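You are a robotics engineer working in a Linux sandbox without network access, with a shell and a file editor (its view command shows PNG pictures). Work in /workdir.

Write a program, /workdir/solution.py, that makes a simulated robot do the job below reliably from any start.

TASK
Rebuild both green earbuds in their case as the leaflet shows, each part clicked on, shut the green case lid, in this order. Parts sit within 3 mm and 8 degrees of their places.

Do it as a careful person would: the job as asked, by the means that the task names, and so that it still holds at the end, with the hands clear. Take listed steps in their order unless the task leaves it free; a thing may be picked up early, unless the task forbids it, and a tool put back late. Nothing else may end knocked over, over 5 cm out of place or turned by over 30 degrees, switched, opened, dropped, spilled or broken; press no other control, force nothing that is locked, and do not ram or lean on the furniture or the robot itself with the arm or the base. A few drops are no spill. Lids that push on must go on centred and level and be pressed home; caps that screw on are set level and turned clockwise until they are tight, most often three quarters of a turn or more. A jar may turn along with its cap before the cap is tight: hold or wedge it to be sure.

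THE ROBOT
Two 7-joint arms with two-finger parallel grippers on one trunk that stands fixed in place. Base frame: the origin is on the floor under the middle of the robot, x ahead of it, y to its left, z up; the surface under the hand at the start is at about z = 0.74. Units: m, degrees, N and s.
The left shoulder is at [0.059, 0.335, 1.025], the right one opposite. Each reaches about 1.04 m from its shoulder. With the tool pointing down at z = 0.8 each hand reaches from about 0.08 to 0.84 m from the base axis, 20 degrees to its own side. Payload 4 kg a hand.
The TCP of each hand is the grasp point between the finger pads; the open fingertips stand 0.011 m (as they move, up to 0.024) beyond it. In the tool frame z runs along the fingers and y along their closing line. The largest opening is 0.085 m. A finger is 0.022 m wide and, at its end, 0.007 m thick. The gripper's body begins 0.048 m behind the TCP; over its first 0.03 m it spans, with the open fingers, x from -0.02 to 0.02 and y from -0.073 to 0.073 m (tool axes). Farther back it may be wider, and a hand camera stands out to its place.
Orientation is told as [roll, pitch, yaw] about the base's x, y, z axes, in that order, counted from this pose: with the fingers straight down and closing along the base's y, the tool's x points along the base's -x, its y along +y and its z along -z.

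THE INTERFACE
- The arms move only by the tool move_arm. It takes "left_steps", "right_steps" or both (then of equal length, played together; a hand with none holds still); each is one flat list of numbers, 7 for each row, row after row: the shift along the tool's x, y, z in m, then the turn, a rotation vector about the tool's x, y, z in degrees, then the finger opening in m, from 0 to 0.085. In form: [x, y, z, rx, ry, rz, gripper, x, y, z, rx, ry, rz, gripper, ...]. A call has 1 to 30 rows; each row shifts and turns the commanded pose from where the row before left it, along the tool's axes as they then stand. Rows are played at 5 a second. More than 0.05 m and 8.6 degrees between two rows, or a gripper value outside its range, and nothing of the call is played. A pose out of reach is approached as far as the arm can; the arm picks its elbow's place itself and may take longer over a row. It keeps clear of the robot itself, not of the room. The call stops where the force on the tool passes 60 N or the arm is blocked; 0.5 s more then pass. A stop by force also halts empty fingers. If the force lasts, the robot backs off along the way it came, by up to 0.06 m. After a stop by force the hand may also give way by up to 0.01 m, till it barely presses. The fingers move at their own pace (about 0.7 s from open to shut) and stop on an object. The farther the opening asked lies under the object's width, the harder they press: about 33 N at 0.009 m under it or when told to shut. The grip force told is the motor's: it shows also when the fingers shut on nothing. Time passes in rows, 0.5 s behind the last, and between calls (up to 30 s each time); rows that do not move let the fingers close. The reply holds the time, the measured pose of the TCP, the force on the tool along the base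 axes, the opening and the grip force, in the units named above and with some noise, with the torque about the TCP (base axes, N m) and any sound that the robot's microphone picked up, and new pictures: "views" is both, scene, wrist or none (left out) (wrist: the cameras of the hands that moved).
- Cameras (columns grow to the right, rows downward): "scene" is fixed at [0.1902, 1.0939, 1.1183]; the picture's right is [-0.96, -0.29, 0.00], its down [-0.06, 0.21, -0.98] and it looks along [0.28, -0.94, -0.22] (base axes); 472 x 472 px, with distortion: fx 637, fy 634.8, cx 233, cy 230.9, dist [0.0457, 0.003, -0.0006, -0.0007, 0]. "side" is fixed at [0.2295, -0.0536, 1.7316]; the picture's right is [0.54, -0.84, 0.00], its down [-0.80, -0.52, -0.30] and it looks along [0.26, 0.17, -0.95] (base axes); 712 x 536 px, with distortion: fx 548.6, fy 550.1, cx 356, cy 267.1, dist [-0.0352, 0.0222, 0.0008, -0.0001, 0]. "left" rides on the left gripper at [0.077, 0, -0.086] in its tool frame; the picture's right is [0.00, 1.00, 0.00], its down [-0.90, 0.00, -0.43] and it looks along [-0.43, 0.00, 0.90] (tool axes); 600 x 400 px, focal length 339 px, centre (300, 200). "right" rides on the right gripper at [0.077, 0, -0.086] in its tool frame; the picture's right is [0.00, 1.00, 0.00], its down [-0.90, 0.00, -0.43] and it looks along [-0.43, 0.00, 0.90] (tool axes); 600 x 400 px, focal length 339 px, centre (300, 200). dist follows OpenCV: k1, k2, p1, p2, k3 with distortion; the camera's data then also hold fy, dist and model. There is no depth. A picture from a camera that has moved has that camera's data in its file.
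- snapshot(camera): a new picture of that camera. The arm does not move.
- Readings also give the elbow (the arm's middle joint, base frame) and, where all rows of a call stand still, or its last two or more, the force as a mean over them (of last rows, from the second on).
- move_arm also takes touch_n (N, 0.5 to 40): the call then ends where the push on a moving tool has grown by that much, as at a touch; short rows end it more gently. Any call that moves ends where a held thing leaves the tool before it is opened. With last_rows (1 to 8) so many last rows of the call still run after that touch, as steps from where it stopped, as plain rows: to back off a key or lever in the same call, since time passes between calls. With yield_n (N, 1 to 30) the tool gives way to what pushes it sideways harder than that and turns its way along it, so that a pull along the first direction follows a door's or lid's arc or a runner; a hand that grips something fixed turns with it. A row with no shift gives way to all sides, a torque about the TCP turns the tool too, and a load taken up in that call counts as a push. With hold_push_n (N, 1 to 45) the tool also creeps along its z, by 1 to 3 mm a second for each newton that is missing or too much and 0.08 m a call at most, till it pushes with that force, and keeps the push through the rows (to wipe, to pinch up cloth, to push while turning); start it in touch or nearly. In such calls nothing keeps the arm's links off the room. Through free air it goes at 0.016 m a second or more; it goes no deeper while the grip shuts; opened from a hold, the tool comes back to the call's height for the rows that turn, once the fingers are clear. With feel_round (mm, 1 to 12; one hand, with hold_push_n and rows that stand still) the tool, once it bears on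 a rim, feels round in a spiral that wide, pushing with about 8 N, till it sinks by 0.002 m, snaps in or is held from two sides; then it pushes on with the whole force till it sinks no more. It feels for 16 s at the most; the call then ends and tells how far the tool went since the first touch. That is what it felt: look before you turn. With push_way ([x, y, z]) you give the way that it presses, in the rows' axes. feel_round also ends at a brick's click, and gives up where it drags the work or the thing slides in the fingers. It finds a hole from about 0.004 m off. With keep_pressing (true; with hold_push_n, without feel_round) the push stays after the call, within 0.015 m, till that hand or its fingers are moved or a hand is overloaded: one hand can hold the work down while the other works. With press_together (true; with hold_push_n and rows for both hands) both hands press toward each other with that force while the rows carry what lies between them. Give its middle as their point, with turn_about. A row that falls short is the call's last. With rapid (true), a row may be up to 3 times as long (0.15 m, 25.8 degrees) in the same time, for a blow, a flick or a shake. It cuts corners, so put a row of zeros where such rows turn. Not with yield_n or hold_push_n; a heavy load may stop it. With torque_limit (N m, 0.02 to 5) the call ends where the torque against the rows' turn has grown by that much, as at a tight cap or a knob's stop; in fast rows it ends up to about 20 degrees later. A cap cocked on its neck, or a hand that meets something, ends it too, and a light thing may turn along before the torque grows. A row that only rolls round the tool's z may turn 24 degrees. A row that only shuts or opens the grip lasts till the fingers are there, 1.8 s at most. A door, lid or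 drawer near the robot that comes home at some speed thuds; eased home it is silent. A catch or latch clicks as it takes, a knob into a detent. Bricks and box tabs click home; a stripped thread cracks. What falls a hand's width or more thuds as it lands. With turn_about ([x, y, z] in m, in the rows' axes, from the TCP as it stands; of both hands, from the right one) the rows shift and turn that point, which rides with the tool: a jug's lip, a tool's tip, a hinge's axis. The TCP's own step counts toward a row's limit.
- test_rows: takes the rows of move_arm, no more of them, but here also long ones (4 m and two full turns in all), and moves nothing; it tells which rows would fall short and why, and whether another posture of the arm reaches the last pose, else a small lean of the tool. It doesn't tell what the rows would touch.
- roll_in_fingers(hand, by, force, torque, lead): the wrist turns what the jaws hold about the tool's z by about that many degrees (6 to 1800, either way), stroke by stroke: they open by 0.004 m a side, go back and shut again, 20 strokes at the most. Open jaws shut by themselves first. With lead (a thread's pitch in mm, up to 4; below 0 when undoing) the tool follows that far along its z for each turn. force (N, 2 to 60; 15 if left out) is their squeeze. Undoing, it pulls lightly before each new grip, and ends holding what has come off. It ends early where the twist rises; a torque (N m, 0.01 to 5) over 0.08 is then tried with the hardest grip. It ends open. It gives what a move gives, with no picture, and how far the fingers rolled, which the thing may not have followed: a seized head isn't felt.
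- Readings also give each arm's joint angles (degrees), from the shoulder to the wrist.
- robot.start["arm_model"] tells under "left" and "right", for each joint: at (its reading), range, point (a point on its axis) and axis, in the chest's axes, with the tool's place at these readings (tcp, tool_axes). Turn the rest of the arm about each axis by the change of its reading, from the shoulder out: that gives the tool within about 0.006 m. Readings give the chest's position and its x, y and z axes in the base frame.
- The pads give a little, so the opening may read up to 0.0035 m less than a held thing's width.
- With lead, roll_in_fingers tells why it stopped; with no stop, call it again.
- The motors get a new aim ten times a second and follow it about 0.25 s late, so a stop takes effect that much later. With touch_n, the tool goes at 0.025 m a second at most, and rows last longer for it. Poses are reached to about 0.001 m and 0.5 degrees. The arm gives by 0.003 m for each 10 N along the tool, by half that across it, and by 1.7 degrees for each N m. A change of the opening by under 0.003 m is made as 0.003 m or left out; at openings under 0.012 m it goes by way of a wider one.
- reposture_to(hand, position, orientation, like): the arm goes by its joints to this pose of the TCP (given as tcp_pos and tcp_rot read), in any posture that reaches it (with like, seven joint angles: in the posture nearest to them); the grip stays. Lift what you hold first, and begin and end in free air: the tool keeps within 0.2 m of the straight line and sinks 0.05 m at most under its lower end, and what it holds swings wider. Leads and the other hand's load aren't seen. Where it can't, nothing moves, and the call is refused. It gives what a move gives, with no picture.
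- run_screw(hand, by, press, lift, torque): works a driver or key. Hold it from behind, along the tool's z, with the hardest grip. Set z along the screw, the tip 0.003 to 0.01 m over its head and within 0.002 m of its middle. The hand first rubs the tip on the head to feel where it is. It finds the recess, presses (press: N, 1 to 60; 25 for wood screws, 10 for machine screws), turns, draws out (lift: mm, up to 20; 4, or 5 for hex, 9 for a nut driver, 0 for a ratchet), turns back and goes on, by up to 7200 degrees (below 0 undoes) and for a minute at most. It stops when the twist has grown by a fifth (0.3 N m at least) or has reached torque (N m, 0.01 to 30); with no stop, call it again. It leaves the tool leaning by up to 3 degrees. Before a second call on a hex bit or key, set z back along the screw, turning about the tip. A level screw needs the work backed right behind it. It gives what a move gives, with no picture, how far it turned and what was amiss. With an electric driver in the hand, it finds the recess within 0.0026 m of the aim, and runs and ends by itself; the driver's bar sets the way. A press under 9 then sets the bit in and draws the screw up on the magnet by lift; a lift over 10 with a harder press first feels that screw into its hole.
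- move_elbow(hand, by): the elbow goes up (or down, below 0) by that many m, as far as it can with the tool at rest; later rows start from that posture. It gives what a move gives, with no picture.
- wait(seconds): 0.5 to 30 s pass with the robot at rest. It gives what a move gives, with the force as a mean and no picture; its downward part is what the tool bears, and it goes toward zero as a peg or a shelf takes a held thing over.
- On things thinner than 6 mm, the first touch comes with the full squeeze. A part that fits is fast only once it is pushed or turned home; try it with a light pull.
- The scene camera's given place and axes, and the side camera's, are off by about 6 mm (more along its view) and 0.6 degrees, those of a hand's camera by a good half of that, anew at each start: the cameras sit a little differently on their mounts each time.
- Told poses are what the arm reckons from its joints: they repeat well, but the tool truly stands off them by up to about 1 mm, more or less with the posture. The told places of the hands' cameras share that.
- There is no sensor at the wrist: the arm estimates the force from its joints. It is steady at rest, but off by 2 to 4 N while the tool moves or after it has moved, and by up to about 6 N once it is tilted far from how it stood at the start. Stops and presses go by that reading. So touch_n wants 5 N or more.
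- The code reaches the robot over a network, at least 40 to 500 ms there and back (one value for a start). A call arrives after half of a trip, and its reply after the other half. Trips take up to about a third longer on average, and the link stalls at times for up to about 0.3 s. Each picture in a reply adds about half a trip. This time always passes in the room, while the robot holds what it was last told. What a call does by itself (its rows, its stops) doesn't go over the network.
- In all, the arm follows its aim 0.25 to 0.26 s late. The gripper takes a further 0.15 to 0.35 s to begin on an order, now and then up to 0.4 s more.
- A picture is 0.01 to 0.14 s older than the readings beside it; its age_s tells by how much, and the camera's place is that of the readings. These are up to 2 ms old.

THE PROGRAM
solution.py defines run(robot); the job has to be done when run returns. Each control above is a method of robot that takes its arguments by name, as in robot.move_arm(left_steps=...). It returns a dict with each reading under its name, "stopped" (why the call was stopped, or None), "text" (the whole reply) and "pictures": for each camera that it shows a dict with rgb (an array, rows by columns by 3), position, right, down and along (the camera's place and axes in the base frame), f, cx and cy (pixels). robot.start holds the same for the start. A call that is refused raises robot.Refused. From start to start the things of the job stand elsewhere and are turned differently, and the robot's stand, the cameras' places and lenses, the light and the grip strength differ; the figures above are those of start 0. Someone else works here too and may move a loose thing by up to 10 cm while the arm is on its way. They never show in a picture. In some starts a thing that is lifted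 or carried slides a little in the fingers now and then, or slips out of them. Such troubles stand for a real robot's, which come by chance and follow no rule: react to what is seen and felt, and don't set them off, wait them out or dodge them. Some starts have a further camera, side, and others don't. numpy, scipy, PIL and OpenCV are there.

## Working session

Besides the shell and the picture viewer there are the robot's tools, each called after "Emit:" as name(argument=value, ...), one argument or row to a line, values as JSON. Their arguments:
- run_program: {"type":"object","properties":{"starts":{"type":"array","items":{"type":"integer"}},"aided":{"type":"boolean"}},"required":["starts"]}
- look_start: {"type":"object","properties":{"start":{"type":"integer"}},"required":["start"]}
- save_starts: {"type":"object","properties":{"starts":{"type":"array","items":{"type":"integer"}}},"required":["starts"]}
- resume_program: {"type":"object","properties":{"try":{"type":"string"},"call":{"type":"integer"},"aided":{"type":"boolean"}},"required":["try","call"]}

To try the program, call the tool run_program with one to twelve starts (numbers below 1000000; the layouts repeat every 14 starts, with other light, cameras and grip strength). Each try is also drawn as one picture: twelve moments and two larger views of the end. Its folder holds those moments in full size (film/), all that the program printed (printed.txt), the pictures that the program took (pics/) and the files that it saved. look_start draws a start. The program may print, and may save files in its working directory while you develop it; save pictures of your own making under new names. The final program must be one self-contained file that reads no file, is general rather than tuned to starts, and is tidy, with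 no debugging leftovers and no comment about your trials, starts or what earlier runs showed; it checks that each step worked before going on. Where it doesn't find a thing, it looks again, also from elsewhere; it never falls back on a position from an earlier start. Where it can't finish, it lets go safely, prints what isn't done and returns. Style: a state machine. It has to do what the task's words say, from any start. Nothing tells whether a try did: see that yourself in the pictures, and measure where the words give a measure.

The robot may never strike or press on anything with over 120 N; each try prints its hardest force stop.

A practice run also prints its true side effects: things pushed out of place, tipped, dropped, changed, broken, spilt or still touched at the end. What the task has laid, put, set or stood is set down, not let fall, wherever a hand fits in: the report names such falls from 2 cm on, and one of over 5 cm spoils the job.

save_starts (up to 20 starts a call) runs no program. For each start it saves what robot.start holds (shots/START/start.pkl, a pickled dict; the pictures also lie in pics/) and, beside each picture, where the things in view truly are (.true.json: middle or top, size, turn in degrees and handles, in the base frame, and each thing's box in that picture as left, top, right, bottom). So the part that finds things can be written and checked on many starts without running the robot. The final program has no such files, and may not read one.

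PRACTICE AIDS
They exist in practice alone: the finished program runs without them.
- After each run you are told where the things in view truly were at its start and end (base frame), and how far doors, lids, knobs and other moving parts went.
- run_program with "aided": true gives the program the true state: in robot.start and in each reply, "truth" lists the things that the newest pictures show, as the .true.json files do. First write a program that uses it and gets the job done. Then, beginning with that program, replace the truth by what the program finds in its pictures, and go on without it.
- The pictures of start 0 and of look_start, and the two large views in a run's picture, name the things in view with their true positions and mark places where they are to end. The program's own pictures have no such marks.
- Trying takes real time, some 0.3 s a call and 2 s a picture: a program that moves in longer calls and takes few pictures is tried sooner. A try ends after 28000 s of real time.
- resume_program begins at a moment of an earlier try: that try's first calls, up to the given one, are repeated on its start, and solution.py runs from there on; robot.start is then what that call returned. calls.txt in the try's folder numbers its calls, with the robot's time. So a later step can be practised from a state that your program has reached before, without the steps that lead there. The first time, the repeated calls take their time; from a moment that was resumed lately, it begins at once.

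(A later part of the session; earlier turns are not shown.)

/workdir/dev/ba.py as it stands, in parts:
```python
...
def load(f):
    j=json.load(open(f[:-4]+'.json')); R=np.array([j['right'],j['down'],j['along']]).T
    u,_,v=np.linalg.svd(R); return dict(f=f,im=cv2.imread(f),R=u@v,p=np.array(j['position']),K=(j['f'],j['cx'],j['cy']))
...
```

```bash
cd /workdir; cat dev/fing.py dev/fing2.py dev/mos.py dev/ba.py dev/cal.py; cat solution.py | tail -80
```

```text
import sys; sys.path.insert(0,'dev')
from cal import *
from scipy.ndimage import map_coordinates, gaussian_filter
A=np.radians(25.5)
RC=np.array([[0,1,0],[-np.cos(A),0,-np.sin(A)],[-np.sin(A),0,np.cos(A)]]).T
PC=np.array([0.077,0,-0.086])
def edges(o,m,zt):
    e,t,L,w=m
    E=[]
    for s in (1,-1):
        yi,yo=s*(o/2+e),s*(o/2+t)
        E+=[((w,yi,zt),(w,yo,zt),5,0),((w,yo,zt),(w,yo,zt-L),14,1),((w,yi,zt),(-w,yi,zt),10,2),((-w,yi,zt),(-w,yi,zt-L),14,3),((w,yi+s*0.002,zt-L),(w,yo,zt-L),4,4)]
    P=[];D=[];K=[]
    for a,b,n,k in E:
        a,b=np.array(a),np.array(b); t=np.linspace(.15,.85,n)[:,None]; P.append(a+t*(b-a)); D.append(np.tile((b-a)/np.linalg.norm(b-a),(n,1))); K+=[k]*n
    return np.vstack(P),np.vstack(D),np.array(K)
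def pr(x,P):
    R=RC@Rot.from_rotvec(x[:3]).as_matrix(); q=(P-PC-RC@x[3:6])@R
    return np.c_[299.5+339.2*q[:,0]/q[:,2],199.5+339.2*q[:,1]/q[:,2]]
def search(im,uv,n,reach):
    s=np.arange(-reach-1,reach+1.01,0.25); t=np.c_[-n[:,1],n[:,0]]
    prof=0
    for k in (-1,0,1):
        g=uv[:,None]+s[None,:,None]*n[:,None]+k*t[:,None]
        prof=prof+cv2.remap(im,g[...,0].astype('f4'),g[...,1].astype('f4'),cv2.INTER_LINEAR)/3
    d=np.linalg.norm(prof[:,8:]-prof[:,:-8],axis=2); s=s[4:-4]
    d=gaussian_filter(d,(0,1.5)); i=np.argmax(d*np.exp(-(s/reach)**2/2),1); i=np.clip(i,1,len(s)-2); r=np.arange(len(i))
    for _ in range(3): i=np.clip(i+np.argmax(np.c_[d[r,i-1],d[r,i],d[r,i+1]],1)-1,1,len(s)-2)
    a,b,c=d[r,i-1],d[r,i],d[r,i+1]; off=s[i]+0.25*np.clip(0.5*(a-c)/np.minimum(a-2*b+c,-1e-6),-1,1)
    return uv+off[:,None]*n,b
if __name__=='__main__':
    cal=pickle.load(open('dev/cal.pkl','rb')); keys=list(cal)
    F={k:[c for c in cams(f'runs/007_start{k[0]}',k[1]) if c['e']['tag']=='finger'] for k in keys}
    m=np.array([0,0.007,0.0375,0.011]); zts=np.array([0.0113,0.0222,0.0243,0.0246]); X={k:np.r_[cal[k][:3],0,0,0] for k in keys}
    for it,reach in enumerate((10,8,6,4,3,2,2,2)):
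        obs={}
        for k in keys:
            for i,c in enumerate(F[k]):
                P,D,K=edges(c['e']['op'],m,zts[i]); uv=pr(X[k],P); t=pr(X[k],P+D*1e-4)-uv; t/=np.linalg.norm(t,axis=1)[:,None]; n=np.c_[t[:,1],-t[:,0]]
                q,w=search(c['im'].astype('f4'),uv,n,reach); obs[k,i]=(q,n,np.clip(w/40,0,1))
        def res(v,free=it>2):
            mm=np.r_[v[:3],0.011] if free else m; zz=np.r_[v[3:6],0.0246] if free else zts; out=[]
            for j,k in enumerate(keys):
                x=v[6+6*j:12+6*j]
                for i,c in enumerate(F[k]):
                    P,D,K=edges(c['e']['op'],mm,zz[i]); q,n,w=obs[k,i]; out.append(w*np.sum((pr(x,P)-q)*n,1))
            return np.concatenate(out+[(v[6+6*j:9+6*j]-cal[k][:3])/0.003 for j,k in enumerate(keys)]+[(v[:6]-np.r_[m[:3],zts[:3]])])
        v=least_squares(res,np.concatenate([m[:3],zts[:3]]+[X[k] for k in keys]),loss='cauchy',f_scale=reach/6,x_scale=1e-3).x
        m[:3]=v[:3]; zts[:3]=v[3:6]; X={k:v[6+6*j:12+6*j] for j,k in enumerate(keys)}
    print(m*1000,zts*1000); r=res(v)[:8*4*94].reshape(8,4,94)
    for kk in range(5): print(kk,np.median(r[:,:,K==kk],axis=(0,2)).round(2),np.median(np.abs(r[:,:,K==kk])).round(2))
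    for k in keys: print(k,np.degrees(X[k][:3]).round(2),(X[k][3:]*1000).round(2),'| BA',np.degrees(cal[k][:3]).round(2),(cal[k][3:]*1000).round(1), [c['e']['op'] for c in F[k]])
    pickle.dump(X,open('dev/fx.pkl','wb'))
    ims=[]
    for k,i in ((keys[0],0),(keys[7],3)):
        c=F[k][i]; im=cv2.resize(c['im'],None,fx=4,fy=4,interpolation=cv2.INTER_CUBIC); P,_,_=edges(c['e']['op'],m,zts[i])
        for u in pr(X[k],P): cv2.circle(im,tuple(((u+.5)*4).astype(int)),1,(255,255,0),-1)
        ims.append(im[880:1600,300:900] if i==0 else im[880:1600,900:1500])
    cv2.imwrite('v/a.png',np.hstack(ims))
    for k in keys[:4]:
        d=np.array([c['e']['R'].T@(c['p']-c['e']['p']) for c in cams(f'runs/007_start{k[0]}',k[1])]); print(k,d.mean(0).round(4),(d.std(0)*1000).round(2),(d[:4].std(0)*1000).round(2))
import sys; sys.path.insert(0,'dev')
from fing import *
def edges(o,m,zt):
    e,t,L,w,w2,ta,tb=m
    E=[]
    for s in (1,-1):
        yi,yo=s*(o/2+e),s*(o/2+t)
        E+=[((w,yi+s*0.0015,zt),(w,yo,zt),5,0),((w,yo,zt),(w,yo+s*ta,zt-L),14,1),((-w2,yi,zt-0.002),(-w2,yi+s*tb,zt-L),14,3),((w,yi+s*0.002,zt-L),(w,yo,zt-L),4,4)]
    P=[];D=[];K=[]
    for a,b,n,k in E:
        a,b=np.array(a),np.array(b); t=np.linspace(.12,.88,n)[:,None]; P.append(a+t*(b-a)); D.append(np.tile((b-a)/np.linalg.norm(b-a),(n,1))); K+=[k]*n
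    return np.vstack(P),np.vstack(D),np.array(K)
cal=pickle.load(open('dev/gx1.pkl','rb'))[0]; keys=list(cal)
F={k:[c for c in cams(f'runs/007_start{k[0]}',k[1]) if c['e']['tag']=='finger'] for k in keys}
m=np.array([0,0.0067,0.035,0.011,0.011,0,0]); zts=np.array([0.0113,0.0222,0.0243,0.0246]); X={k:cal[k].copy() for k in keys}
OP=[0.085,0.045,0.022,0.012]
for it,reach in enumerate((6,5,4,3,2,2,2)):
    obs={}
    for k in keys:
        for i,c in enumerate(F[k]):
            P,D,K=edges(c['e']['op'],m,zts[i]); uv=pr(X[k],P); t=pr(X[k],P+D*1e-4)-uv; t/=np.linalg.norm(t,axis=1)[:,None]; n=np.c_[t[:,1],-t[:,0]]
            q,w=search(c['im'].astype('f4'),uv,n,reach); obs[k,i]=(q,n,np.clip(w/40,0,1))
    def one(k,x,mm,zz,sel=range(4)):
        out=[]
        for i in sel:
            P,D,K=edges(F[k][i]['e']['op'],mm,zz[i]); q,n,w=obs[k,i]; out.append(w*np.sum((pr(x,P)-q)*n,1))
        return np.concatenate(out)
    def res(v):
        mm=v[:7].copy(); mm[4]=0.011
        return np.concatenate([one(k,v[11+6*j:17+6*j],mm,v[7:11]) for j,k in enumerate(keys)]+[(v[11+6*j:17+6*j]-cal[k])/np.repeat([0.0005,0.002],3) for j,k in enumerate(keys)]+[(v[:11]-np.r_[m,zts])])
    v=least_squares(res,np.concatenate([m,zts]+[X[k] for k in keys]),loss='soft_l1',f_scale=0.3,x_scale=1e-3).x
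    m=v[:7]; zts=v[7:11]; X={k:v[11+6*j:17+6*j] for j,k in enumerate(keys)}
print((m*1000).round(2),(zts*1000).round(2)); r=res(v)[:8*4*74].reshape(8,4,74)
for kk in (0,1,3,4): print(kk,np.median(r[:,:,K==kk],axis=(0,2)).round(2),np.median(np.abs(r[:,:,K==kk])).round(2))
for k in keys:
    x=least_squares(lambda x:one(k,x,m,zts,(0,2)),X[k],loss='cauchy',f_scale=0.3,x_scale=1e-3).x
    print(k,np.degrees(X[k][:3]-cal[k][:3]).round(2),((X[k]-cal[k])[3:]*1000).round(2),'| alone',np.degrees(x[:3]-cal[k][:3]).round(2),((x-X[k])[3:]*1000).round(2))
pickle.dump(X,open('dev/fx.pkl','wb'))
import sys,cv2,numpy as np
def mos(files,out,cols=3,scale=1,crop=None):
    ims=[]
    for f in files:
        im=cv2.imread(f)
        if crop: im=im[crop[1]:crop[3],crop[0]:crop[2]]
        im=cv2.resize(im,None,fx=scale,fy=scale,interpolation=cv2.INTER_CUBIC if scale>1 else cv2.INTER_AREA)
        cv2.putText(im,f.split('/')[-1][:-4],(3,14),0,0.5,(0,255,255),1)
        ims.append(im)
    while len(ims)%cols: ims.append(np.zeros_like(ims[0]))
    cv2.imwrite(out,np.vstack([np.hstack(ims[i:i+cols]) for i in range(0,len(ims),cols)]))
import cv2,json,glob,numpy as np,sys,pickle
from scipy.optimize import least_squares
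from scipy.spatial.transform import Rotation as Rot
def load(f):
    j=json.load(open(f[:-4]+'.json')); R=np.array([j['right'],j['down'],j['along']]).T
    u,_,v=np.linalg.svd(R); return dict(f=f,im=cv2.imread(f),R=u@v,p=np.array(j['position']),K=(j['f'],j['cx'],j['cy']))
def corr(c,x):
    return c['R']@Rot.from_rotvec(x[:3]).as_matrix(), c['p']+c['R']@x[3:6]
def ray(c,x,uv):
    R,p=corr(c,x); f,cx,cy=c['K']
    d=np.c_[(uv[:,0]-cx)/f,(uv[:,1]-cy)/f,np.ones(len(uv))]@R.T
    return p,d/np.linalg.norm(d,axis=1)[:,None]
def proj(c,x,P):
    R,p=corr(c,x); f,cx,cy=c['K']; q=(P-p)@R
    return np.stack([cx+f*q[...,0]/q[...,2],cy+f*q[...,1]/q[...,2]],-1)
def ortho(c,x,centre,half,z,res=0.0001):
    n=int(2*half/res); g=(np.arange(n)-n/2+.5)*res
    X,Y=np.meshgrid(centre[0]-g,centre[1]-g,indexing='ij')
    uv=proj(c,x,np.stack([X,Y,np.full_like(X,z)],-1)).astype(np.float32)
    return cv2.remap(c['im'],uv[...,0],uv[...,1],cv2.INTER_CUBIC)
if __name__=='__main__':
    fs=sorted(glob.glob('runs/003_start0/pics/*left.png'))+sorted(glob.glob('runs/002_start0/pics/*left.png'))[1:24]
    C=[load(f) for f in fs]
    sift=cv2.SIFT_create(contrastThreshold=0.02)
    for c in C:
        g=cv2.cvtColor(c['im'],cv2.COLOR_BGR2GRAY); m=np.full(g.shape,255,np.uint8); m[240:,:190]=0; m[240:,410:]=0
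        k,d=sift.detectAndCompute(g,m); c['k']=np.array([p.pt for p in k])-0.25; c['d']=d
    bf=cv2.BFMatcher(); M=[]
    for i in range(len(C)):
        for j in range(i):
            m=[a for a,b in bf.knnMatch(C[i]['d'],C[j]['d'],k=2) if a.distance<0.6*b.distance]
            if len(m)>6 and np.linalg.norm(C[i]['p']-C[j]['p'])>0.02: M.append((i,j,C[i]['k'][[a.queryIdx for a in m]],C[j]['k'][[a.trainIdx for a in m]]))
    def res(x):
        out=[]
        for i,j,a,b in M:
            p,d=ray(C[i],x,a); q,e=ray(C[j],x,b); t=(q-p)/np.linalg.norm(q-p)
            n1=np.cross(t,d); n2=np.cross(t,e)
            out.append(np.sum(n1*e,1)/np.sqrt(np.sum(n1**2,1)+np.sum(n2**2,1))*339)
        return np.concatenate(out)
    x=np.zeros(6)
    for s in (5,1,0.4):
        x=least_squares(res,x,loss='cauchy',f_scale=s,x_scale=1e-3).x
    r=res(x); print(len(r),np.median(np.abs(r)),np.degrees(x[:3]),x[3:]*1000, np.median(np.abs(res(x*0))))
    np.save('dev/x0.npy',x)
import pickle,sys,numpy as np,cv2
sys.path.insert(0,'dev')
from ba import *
def cams(run,side):
    log=pickle.load(open(f'{run}/log.pkl','rb')); C=[]
    for e in log:
        if e['side']!=side: continue
        j=e['pic']; R=np.array([j['right'],j['down'],j['along']]).T; u,_,v=np.linalg.svd(R)
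        C.append(dict(im=np.ascontiguousarray(j['rgb'][...,::-1]),R=u@v,p=np.array(j['position']),K=(j['f'],j['cx'],j['cy']),e=e))
    return C
def matches(C):
    sift=cv2.SIFT_create(contrastThreshold=0.015,enable_precise_upscale=True)
    for c in C:
        g=cv2.cvtColor(c['im'],cv2.COLOR_BGR2GRAY); m=np.full(g.shape,255,np.uint8); m[240:,:190]=0; m[240:,410:]=0
        k,d=sift.detectAndCompute(g,m); c['k']=np.array([p.pt for p in k])+OFF; c['d']=d
    bf=cv2.BFMatcher(); M=[]
    for i in range(len(C)):
        for j in range(i):
            m=[a for a,b in bf.knnMatch(C[i]['d'],C[j]['d'],k=2) if a.distance<0.6*b.distance]
            if len(m)>6 and np.linalg.norm(C[i]['p']-C[j]['p'])>0.02: M.append((i,j,C[i]['k'][[a.queryIdx for a in m]],C[j]['k'][[a.trainIdx for a in m]]))
    return M
OFF=0.5
def solve(C,M):
    def res(x):
        out=[]
        for i,j,a,b in M:
            p,d=ray(C[i],x,a); q,e=ray(C[j],x,b); t=(q-p)/np.linalg.norm(q-p)
            n1=np.cross(t,d); n2=np.cross(t,e)
            out.append(np.sum(n1*e,1)/np.sqrt(np.sum(n1**2,1)+np.sum(n2**2,1))*339)
        return np.concatenate(out)
    x=np.zeros(6)
    for s in (5,1,0.4): x=least_squares(res,x,loss='cauchy',f_scale=s,x_scale=1e-3).x
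    return x,res(x)
if __name__=='__main__':
    out={}
    for s in (2,12,14,22):
        for side in ('left','right'):
            C=cams(f'runs/007_start{s}',side); V=[c for c in C if c['e']['tag']=='view']
            x,r=solve(V,matches(V)); out[s,side]=x
            print(s,side,len(r),np.median(np.abs(r)).round(3),np.degrees(x[:3]).round(2),(x[3:]*1000).round(2))
            if s==2:
                for c in C[3:7]: print('   ',(c['e']['R'].T@(c['p']-c['e']['p'])).round(4),(c['e']['R'].T@c['R']).round(4).tolist())
    pickle.dump(out,open('dev/cal.pkl','wb'))
    ims=[c['im'][200:400,:] for s in (2,22) for c in cams(f'runs/007_start{s}','left')[:4:3]]
    cv2.imwrite('v/a.png',np.vstack([cv2.resize(ims[0][:,:300],None,fx=3,fy=3,interpolation=cv2.INTER_CUBIC),cv2.resize(ims[1][:,150:450],None,fx=3,fy=3,interpolation=cv2.INTER_CUBIC)]))
import numpy as np, cv2, pickle, json
from scipy.spatial.transform import Rotation as Rot
R0=np.diag([-1.,1.,-1.])
def rpy(r,p,y): return Rot.from_euler('xyz',[r,p,y],degrees=True).as_matrix()@R0
class Arm:
    def __init__(s,robot,side):
        s.robot=robot; s.side=side; s.read(robot.start); s.grip=0.085
    def read(s,r):
        s.r=r; s.p=np.array(r[s.side+'_tcp_pos']); s.R=rpy(*r[s.side+'_tcp_rot'])
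    def rows(s,p,R,grip,step=0.04,ang=8):
        d=np.array(p)-s.p; rv=Rot.from_matrix(s.R.T@R).as_rotvec()
        n=max(1,int(np.ceil(max(np.linalg.norm(d)/step,np.degrees(np.linalg.norm(rv))/ang))))
        out=[]
        for i in range(n):
            Ri=s.R@Rot.from_rotvec(rv*i/n).as_matrix()
            out.append(list(Ri.T@d/n)+list(np.degrees(rv)/n)+[grip])
        return out
    def go(s,p,R=None,grip=None,step=0.04,**kw):
        if R is None: R=s.R
        if grip is not None: s.grip=grip
        rows=s.rows(p,R,s.grip,step)
        while rows:
            ch,rows=rows[:30],rows[30:]
            k=dict(kw)
            if rows: k.pop('views',None)
            r=s.robot.move_arm(**{s.side+'_steps':[float(v) for row in ch for v in row]},**k)
            s.read(r)
            if r['stopped']: print('STOP',r['stopped']); break
        return r
    def cam_to(s,target,dist,R,**kw):
        along=R@np.array([-0.428,0,0.9038]); c=np.array(target)-dist*along
        p=c-R@np.array([0.077,0,-0.086])
        return s.go(p,R,**kw)
TIP=0.0246
def show(tag,r,s='left'):
    snd={k:v for k,v in r.items() if 'sound' in k or 'hear' in k}
    print(tag,r['time'],r[s+'_tcp_pos'],r[s+'_tcp_rot'],r[s+'_wrist_force'],r[s+'_opening'],r[s+'_grip_force'],(r['stopped'] or '')[:60],snd or '')
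class A2(Arm):
    def mv(s,rows,**k):
        r=s.robot.move_arm(**{s.side+'_steps':[float(v) for row in rows for v in row]},**k); s.read(r); return r
    def still(s,n=1,**k): return s.mv([[0,0,0,0,0,0,s.grip]]*n,**k)
    def rel(s,d,n=1,rest=1,**k):
        d=s.R.T@np.array(d,float)/n
        return s.mv([list(d)+[0,0,0,s.grip]]*n+[[0,0,0,0,0,0,s.grip]]*rest,**k)
    def fine(s,p,R=None,tol=0.00025,**k):
        R=s.R if R is None else R
        s.go(p,R); s.still()
        for i in range(4):
            if np.linalg.norm(s.p-p)<tol and Rot.from_matrix(s.R.T@R).magnitude()<0.004: break
            s.mv(s.rows(p,R,s.grip)+[[0,0,0,0,0,0,s.grip]])
        if k: s.still(**k)
        return s.r
    def set(s,g):
        s.grip=g; s.still(1); return s.still(1)
def find(r,name,near):
    c=[t for t in r['truth'] if t['name']==name]
    return min(c,key=lambda t:np.linalg.norm(np.array(t['centre'][:2])-near[:2]))
def run(robot):
    L=A2(robot,'left'); L.grip=0.012
    for roll,pitch in ((0,0),(0,10),(0,-10),(0,-20),(0,-30),(0,-40),(0,25),(0,45),(0,60),(0,0),(15,0),(30,0),(0,0)):
        R=rpy(roll,pitch,90); tip=np.array([0.40,0.12,0.74])
        L.go([L.p[0],L.p[1],0.80]); L.go(tip+[0,0,0.05]-R[:,2]*0.024,R); L.fine(tip+[0,0,0.016]-R[:,2]*0.024,R)
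        r=L.rel([0,0,-0.024],24,0,touch_n=6); L.still(2); r=L.rel([0,0,-0.001],1,2)
        h=L.p[2]-0.74; c=-L.R[2,2]; s=np.sqrt(1-c*c)
        print(roll,pitch,'h',round(h*1000,1),'lever if tip is 24.7:',round((h-0.0247*c)/max(s,1e-3)*1000,1),r['left_wrist_force'],r['left_opening'])
    L.go([L.p[0],L.p[1],0.80])
```

View /workdir/start0/pics/000_left.png

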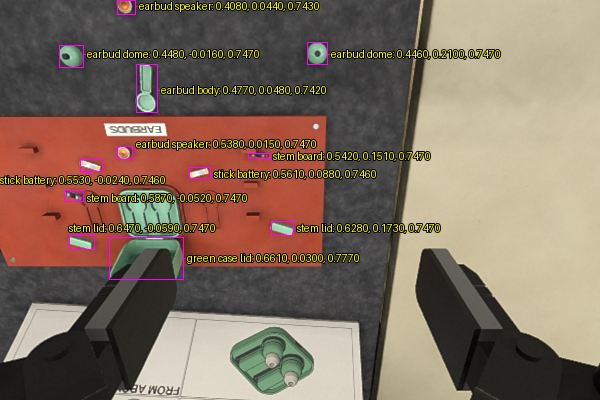

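View /workdir/v/all_left.png

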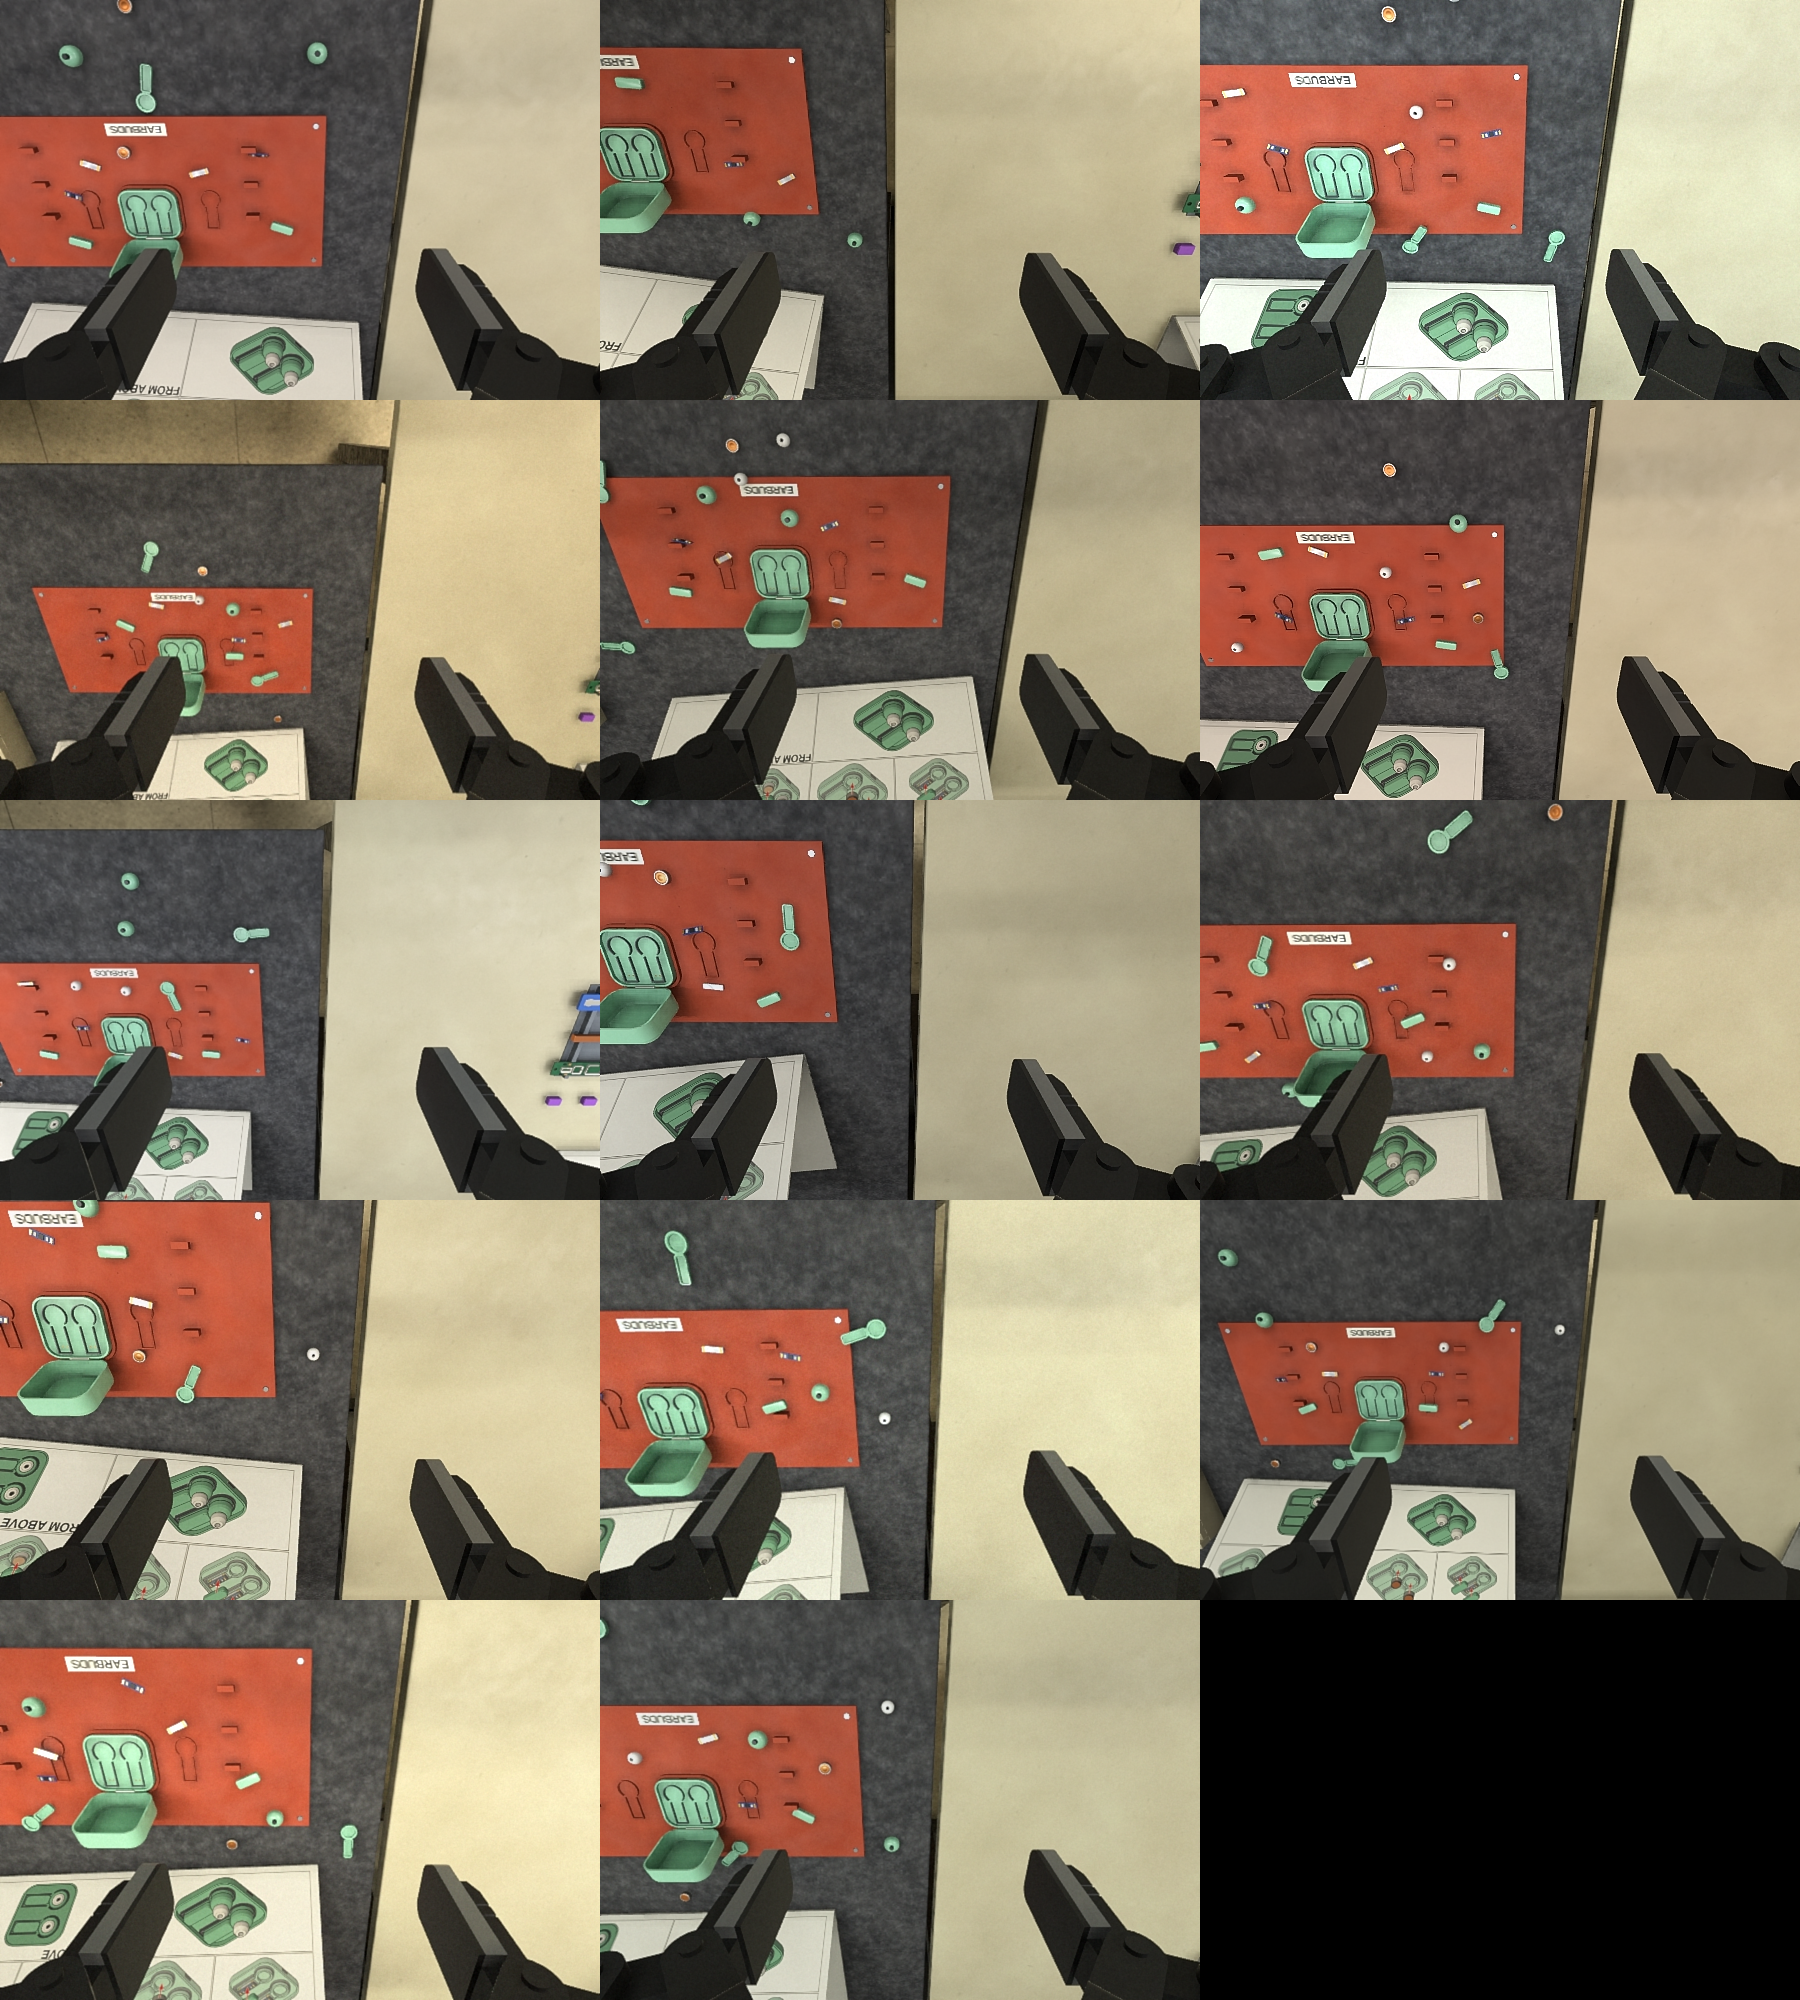

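View /workdir/v/leaf.png

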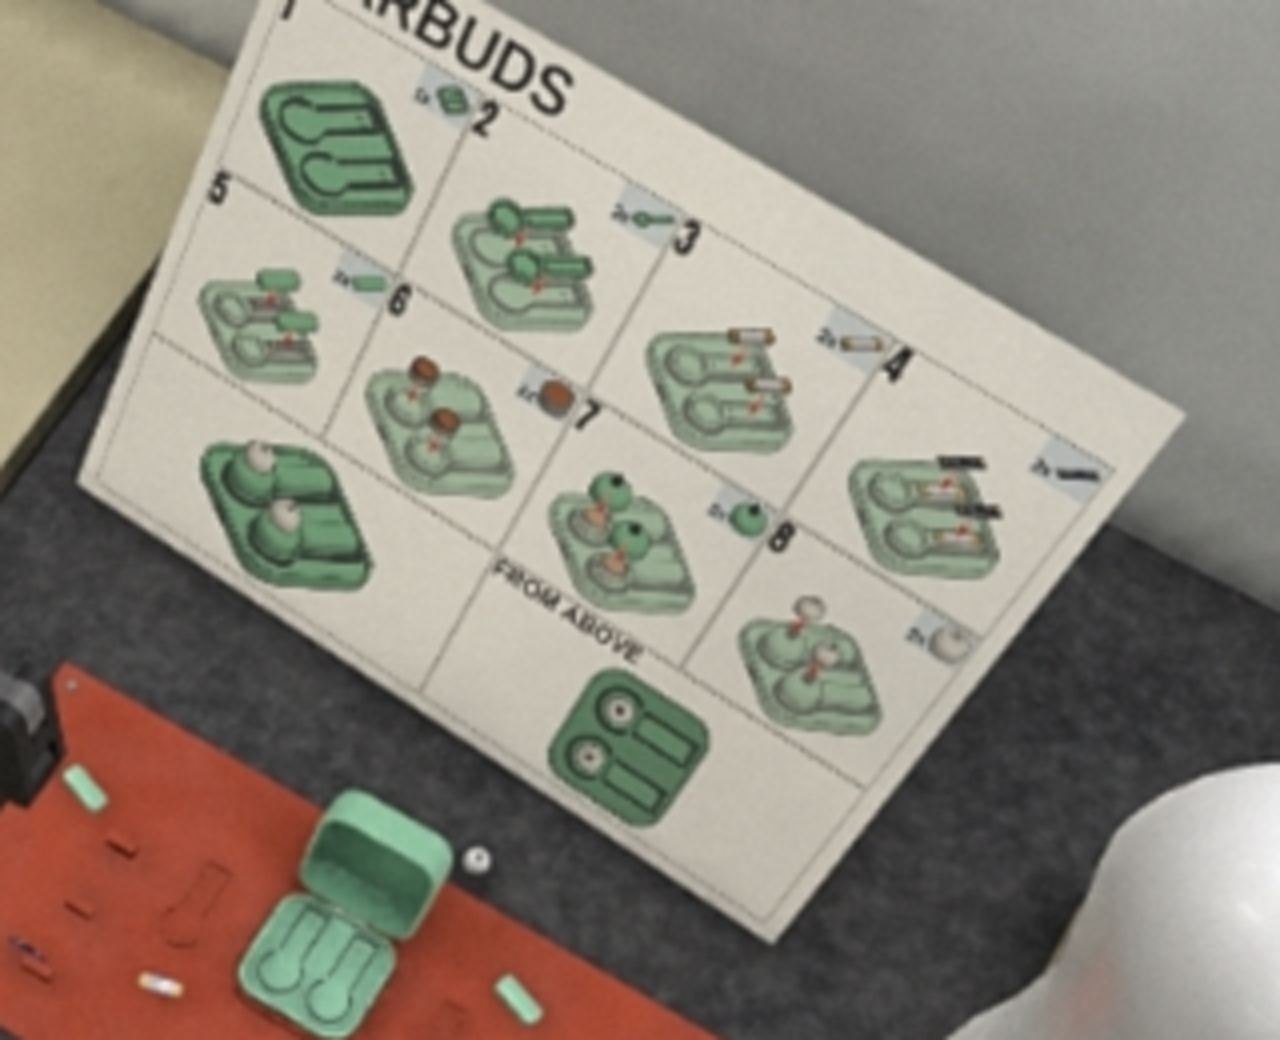

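```bash
cd /workdir; ls shots/0 shots/0/pics; python3 - <<'E'
import json,glob
import numpy as np
for s in range(14):
    d={}
    for f in glob.glob(f'shots/{s}/pics/*.true.json'):
        j=json.load(open(f))
        if s==0 and not d: print(json.dumps(j)[:900])
        for t in (j if isinstance(j,list) else j.get('things',j.get('objects',[]))):
            d[(t['name'],tuple(t.get('centre',t.get('top',[]))))]=t
    print(s,len(d))
    if s==0:
        for k,t in d.items(): print({a:b for a,b in t.items() if a!='box'})
E
```

```text
shots/0:
pics
start.pkl

shots/0/pics:
000_left.json
000_left.png
000_left.true.json
000_right.json
000_right.png
000_right.true.json
000_scene.json
000_scene.png
000_scene.true.json
000_side.json
000_side.png
000_side.true.json
{"time_s": 0.0, "things": [{"name": "earbud body", "centre": [0.527, -0.205, 0.742], "size": [0.044, 0.018, 0.005], "yaw": -73.0, "tilt": 0, "foot_top_z": [0.74, 0.745], "box": [505, 338, 530, 351]}, {"name": "earbud body", "centre": [0.477, 0.048, 0.742], "size": [0.044, 0.018, 0.005], "yaw": -10.0, "tilt": 0, "foot_top_z": [0.74, 0.745], "box": [376, 284, 394, 303]}, {"name": "stick battery", "centre": [0.561, 0.088, 0.746], "size": [0.021, 0.006, 0.004], "yaw": -75.0, "tilt": 0, "foot_top_z": [0.744, 0.748], "box": [385, 243, 395, 249]}, {"name": "stem board", "centre": [0.542, 0.151, 0.747], "size": [0.021, 0.006, 0.002], "yaw": -94.0, "tilt": 54, "foot_top_z": [0.744, 0.75]}, {"name": "stem lid", "centre": [0.628, 0.173, 0.747], "size": [0.025, 0.01, 0.006], "yaw": -110.0, "tilt": 0, "foot_top_z": [0.744, 0.749], "box": [366, 192, 376, 203]}, {"name": "earbud speaker", "centre": [0.
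0 16
{'name': 'earbud body', 'centre': [0.527, -0.205, 0.742], 'size': [0.044, 0.018, 0.005], 'yaw': -73.0, 'tilt': 0, 'foot_top_z': [0.74, 0.745]}
{'name': 'earbud body', 'centre': [0.477, 0.048, 0.742], 'size': [0.044, 0.018, 0.005], 'yaw': -10.0, 'tilt': 0, 'foot_top_z': [0.74, 0.745]}
{'name': 'stick battery', 'centre': [0.561, 0.088, 0.746], 'size': [0.021, 0.006, 0.004], 'yaw': -75.0, 'tilt': 0, 'foot_top_z': [0.744, 0.748]}
{'name': 'stem board', 'centre': [0.542, 0.151, 0.747], 'size': [0.021, 0.006, 0.002], 'yaw': -94.0, 'tilt': 54, 'foot_top_z': [0.744, 0.75]}
{'name': 'stem lid', 'centre': [0.628, 0.173, 0.747], 'size': [0.025, 0.01, 0.006], 'yaw': -110.0, 'tilt': 0, 'foot_top_z': [0.744, 0.749]}
{'name': 'earbud speaker', 'centre': [0.408, 0.044, 0.743], 'size': [0.012, 0.012, 0.006], 'yaw': 81.0, 'tilt': 0, 'foot_top_z': [0.74, 0.746]}
{'name': 'earbud dome', 'centre': [0.446, 0.21, 0.747], 'size': [0.018, 0.018, 0.013], 'yaw': 99.0, 'tilt': 0, 'foot_top_z': [0.74, 0.753]}
{'name': 'soft ear tip', 'centre': [0.625, -0.362, 0.745], 'size': [0.012, 0.012, 0.008], 'yaw': -28.0, 'tilt': 123, 'foot_top_z': [0.737, 0.753]}
{'name': 'stick battery', 'centre': [0.553, -0.024, 0.746], 'size': [0.021, 0.006, 0.004], 'yaw': -110.0, 'tilt': 0, 'foot_top_z': [0.744, 0.748]}
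{'name': 'stem board', 'centre': [0.587, -0.052, 0.747], 'size': [0.021, 0.006, 0.002], 'yaw': -106.0, 'tilt': 9, 'foot_top_z': [0.744, 0.749]}
{'name': 'stem lid', 'centre': [0.647, -0.059, 0.747], 'size': [0.025, 0.01, 0.006], 'yaw': -109.0, 'tilt': 0, 'foot_top_z': [0.744, 0.749]}
{'name': 'earbud speaker', 'centre': [0.538, 0.015, 0.747], 'size': [0.012, 0.012, 0.006], 'yaw': -101.0, 'tilt': 0, 'foot_top_z': [0.744, 0.75]}
{'name': 'earbud dome', 'centre': [0.448, -0.016, 0.747], 'size': [0.018, 0.018, 0.013], 'yaw': -56.0, 'tilt': 0, 'foot_top_z': [0.74, 0.753]}
{'name': 'soft ear tip', 'centre': [0.701, -0.007, 0.744], 'size': [0.012, 0.012, 0.008], 'yaw': 163.0, 'tilt': 0, 'foot_top_z': [0.74, 0.748]}
{'name': 'green case lid', 'centre': [0.661, 0.03, 0.777], 'handles': [[0.665, 0.03, 0.806]], 'moves': 'turns', 'axis': [0.0, 1.0, 0.0], 'pivot': [0.638, 0.03, 0.753], 'now': 106.0, 'shut_open': [0.0, 106.0]}
{'name': 'purple wide plug', 'centre': [0.58, -0.318, 0.744], 'size': [0.016, 0.008, 0.033], 'yaw': -90.0, 'tilt': 90, 'foot_top_z': [0.74, 0.748]}
1 16
2 16
3 16
4 16
5 16
6 16
7 16
8 16
9 16
10 16
11 16
12 16
13 16
```

```bash
cd /workdir; cat > dev/lay.py <<'E'
import json,glob
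import numpy as np
SH={'earbud body':'body','stick battery':'batt','stem board':'board','stem lid':'slid','earbud speaker':'spk','earbud dome':'dome','soft ear tip':'tip'}
def layout(s):
    d={}
    for f in glob.glob(f'/workdir/shots/{s%14}/pics/*.true.json'):
        for t in json.load(open(f))['things']:
            d[(t['name'],tuple(t.get('centre',[])))]=t
    lid=[t for t in d.values() if t['name']=='green case lid'][0]
    c=np.array(lid['pivot'][:2])-[0.03,0]
    return c,list(d.values())
if __name__=='__main__':
  for s in range(14):
    c,T=layout(s)
    print(s,c.round(3),' '.join(f"{SH[t['name']]}({(t['centre'][0]-c[0])*1000:.0f},{(t['centre'][1]-c[1])*1000:.0f},y{t['yaw']:.0f}"+(f",T{t['tilt']}" if t['tilt']>2 else '')+(f",z{t['foot_top_z'][0]*1000-740:.0f}" if t['foot_top_z'][0]>0.7445 else '')+')' for n in SH for t in T if t['name']==n),[ (t['name'],t['centre']) for t in T if t['name'] not in SH and t['name']!='green case lid'])
E
python3 dev/lay.py
```

```text
0 [0.608 0.03 ] body(-81,-235,y-73) body(-131,18,y-10) batt(-47,58,y-75) batt(-55,-54,y-110) board(-66,121,y-94,T54) board(-21,-82,y-106,T9) slid(20,143,y-110) slid(39,-89,y-109) spk(-200,14,y81) spk(-70,-15,y-101) dome(-162,180,y99) dome(-160,-46,y-56) tip(17,-392,y-28,T123) tip(93,-37,y163) [('purple wide plug', [0.58, -0.318, 0.744])]
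1 [ 0.558 -0.12 ] body(-169,-134,y-175) body(25,-266,y37) batt(29,159,y-63) batt(-60,-106,y-98) board(12,103,y-85) board(8,-71,y-68,T14) slid(-73,18,y-94) slid(17,-142,y-79) spk(-216,-73,y-131) spk(-67,-50,y84) dome(111,231,y68) dome(81,110,y52,T18) tip(-174,120,y-31) tip(-148,-75,y-171) [('purple wide plug', [0.531, -0.468, 0.744])]
2 [0.558 0.03 ] body(81,68,y-34,T10) body(92,227,y164) batt(-27,59,y-69) batt(-81,-84,y-82) board(-42,156,y-78) board(-27,-59,y-108,T32) slid(41,152,y-104) slid(-12,-157,y-85) spk(-146,69,y166) spk(33,-262,y-107) dome(36,-112,y101) dome(-141,-173,y17) tip(-161,126,y-42) tip(-63,84,y-8) [('green earbud case', [0.558, 0.03, 0.748])]
3 [ 0.658 -0.07 ] body(43,119,y-66) body(-148,-23,y155) batt(-52,152,y-73) batt(-80,-24,y-104) board(-24,85,y-97,T22) board(-24,-113,y-70) slid(1,77,y-98,T9) slid(-48,-73,y-120) spk(128,137,y-172) spk(-130,45,y-53) dome(102,-15,y15) dome(-75,81,y138) tip(44,-66,y-27) tip(-89,36,y40) [('green earbud case', [0.658, -0.07, 0.748])]
4 [0.558 0.08 ] body(103,-230,y86) body(-101,-172,y-18) batt(36,62,y-105) batt(-19,-62,y-64,T11) board(-54,61,y-70) board(-39,-104,y-102,T90) slid(10,155,y-111) slid(23,-123,y-99) spk(66,59,y4) spk(-135,-29,y140) dome(-63,19,y70) dome(-88,-65,y121) tip(-103,-26,y-99) tip(-139,22,y-80) [('purple wide plug', [0.531, -0.268, 0.744])]
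5 [0.608 0.03 ] body(70,184,y15) body(-154,-147,y-35) batt(-40,154,y-70) batt(-77,-10,y-113) board(7,74,y-83,T12) board(3,-69,y-118,z7) slid(41,119,y-100) slid(-75,-61,y-79) spk(-159,78,y87) spk(4,160,y138) dome(-109,142,y-72,T23) dome(56,-236,y69) tip(-53,59,y-170) tip(44,-137,y32) [('purple wide plug', [0.58, -0.318, 0.744])]
6 [ 0.608 -0.07 ] body(-60,71,y-165) body(-144,183,y-85) batt(36,61,y-113) batt(-79,-117,y-87,T90) board(11,161,y-102) board(-10,-62,y-83,T10) slid(33,114,y-96) slid(35,-123,y-104) spk(91,33,y-84) spk(89,-220,y-58) dome(-206,45,y165) dome(-150,28,y27) tip(-68,12,y-157) tip(-75,-52,y-130) [('green earbud case', [0.608, -0.07, 0.748])]
7 [0.558 0.08 ] body(-152,49,y-31) body(-30,152,y-3) batt(32,66,y-96,T180) batt(45,-116,y-107) board(-27,59,y-79,T32) board(38,-73,y-114) slid(46,121,y-67) slid(19,-127,y-92) spk(-75,45,y-28) spk(-54,-46,y44) dome(-171,151,y-104) dome(10,-266,y149) tip(-82,-6,y67) tip(-138,-47,y147) [('purple lead', [0.42, -0.294, 0.742])]
8 [ 0.558 -0.12 ] body(-75,-59,y-30) body(-183,133,y-54) batt(-67,39,y-69) batt(44,-106,y-57) board(-39,59,y-81) board(-21,-76,y-80,T14) slid(-4,82,y-69,T7) slid(29,-153,y-81) spk(-198,221,y106) spk(-154,-224,y94) dome(94,-78,y-170) dome(37,154,y25) tip(44,92,y118) tip(-66,125,y27) [('green earbud case', [0.558, -0.12, 0.748])]
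9 [0.558 0.08 ] body(-170,-98,y-6) body(59,102,y-27) batt(-24,69,y-105,z7) batt(-78,-118,y-89,T90) board(-79,-8,y-113) board(-8,-73,y-103,T15) slid(-67,52,y-90) slid(-62,-69,y-88) spk(28,57,y-1) spk(-155,65,y-54) dome(-102,38,y41) dome(-2,-229,y-108) tip(27,229,y-72) tip(45,-139,y-163) [('green earbud case', [0.558, 0.08, 0.748])]
10 [ 0.608 -0.07 ] body(-83,204,y107,T7) body(-150,46,y177) batt(-68,56,y-94) batt(33,-107,y-95) board(-59,130,y-101) board(-22,-80,y-107,T9) slid(-5,106,y-73) slid(-1,-148,y-85) spk(-133,-62,y-125) spk(-46,-206,y132) dome(-21,156,y-66) dome(-70,-95,y-137) tip(12,221,y133) tip(-195,-89,y-97) [('green earbud case', [0.608, -0.07, 0.748])]
11 [ 0.558 -0.02 ] body(-113,155,y-36,T9) body(108,-68,y-85) batt(39,114,y-54) batt(-37,-62,y-91) board(-36,79,y-94) board(-30,-128,y-81,T21) slid(12,64,y-95,z7) slid(14,-104,y-69) spk(-75,-77,y-98) spk(108,-177,y35) dome(-110,-129,y17,T20) dome(-180,-152,y-53) tip(-95,240,y115) tip(-73,92,y-163) [('purple wide plug', [0.531, -0.368, 0.744])]
12 [ 0.558 -0.02 ] body(63,-104,y-54) body(95,235,y-178) batt(-36,62,y-65) batt(-9,-72,y-117,T17) board(-73,26,y-115) board(18,-82,y-89,T8) slid(19,127,y-65) slid(27,-159,y-90) spk(99,103,y101) spk(-184,-4,y80) dome(-54,-70,y-19) dome(64,153,y-169) tip(-74,-131,y130) tip(98,-232,y-7) [('green earbud case', [0.558, -0.02, 0.748])]
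13 [ 0.608 -0.07 ] body(68,35,y134) body(-169,-52,y116) batt(-72,37,y-75) batt(-69,-163,y-89) board(3,63,y-93,z7) board(-42,-106,y-67,T34) slid(16,124,y-120) slid(11,-138,y-58) spk(-41,154,y113) spk(138,-45,y102) dome(58,223,y172) dome(-71,88,y-5) tip(-104,221,y115) tip(-52,-45,y-102) [('green earbud case', [0.608, -0.07, 0.748])]
```

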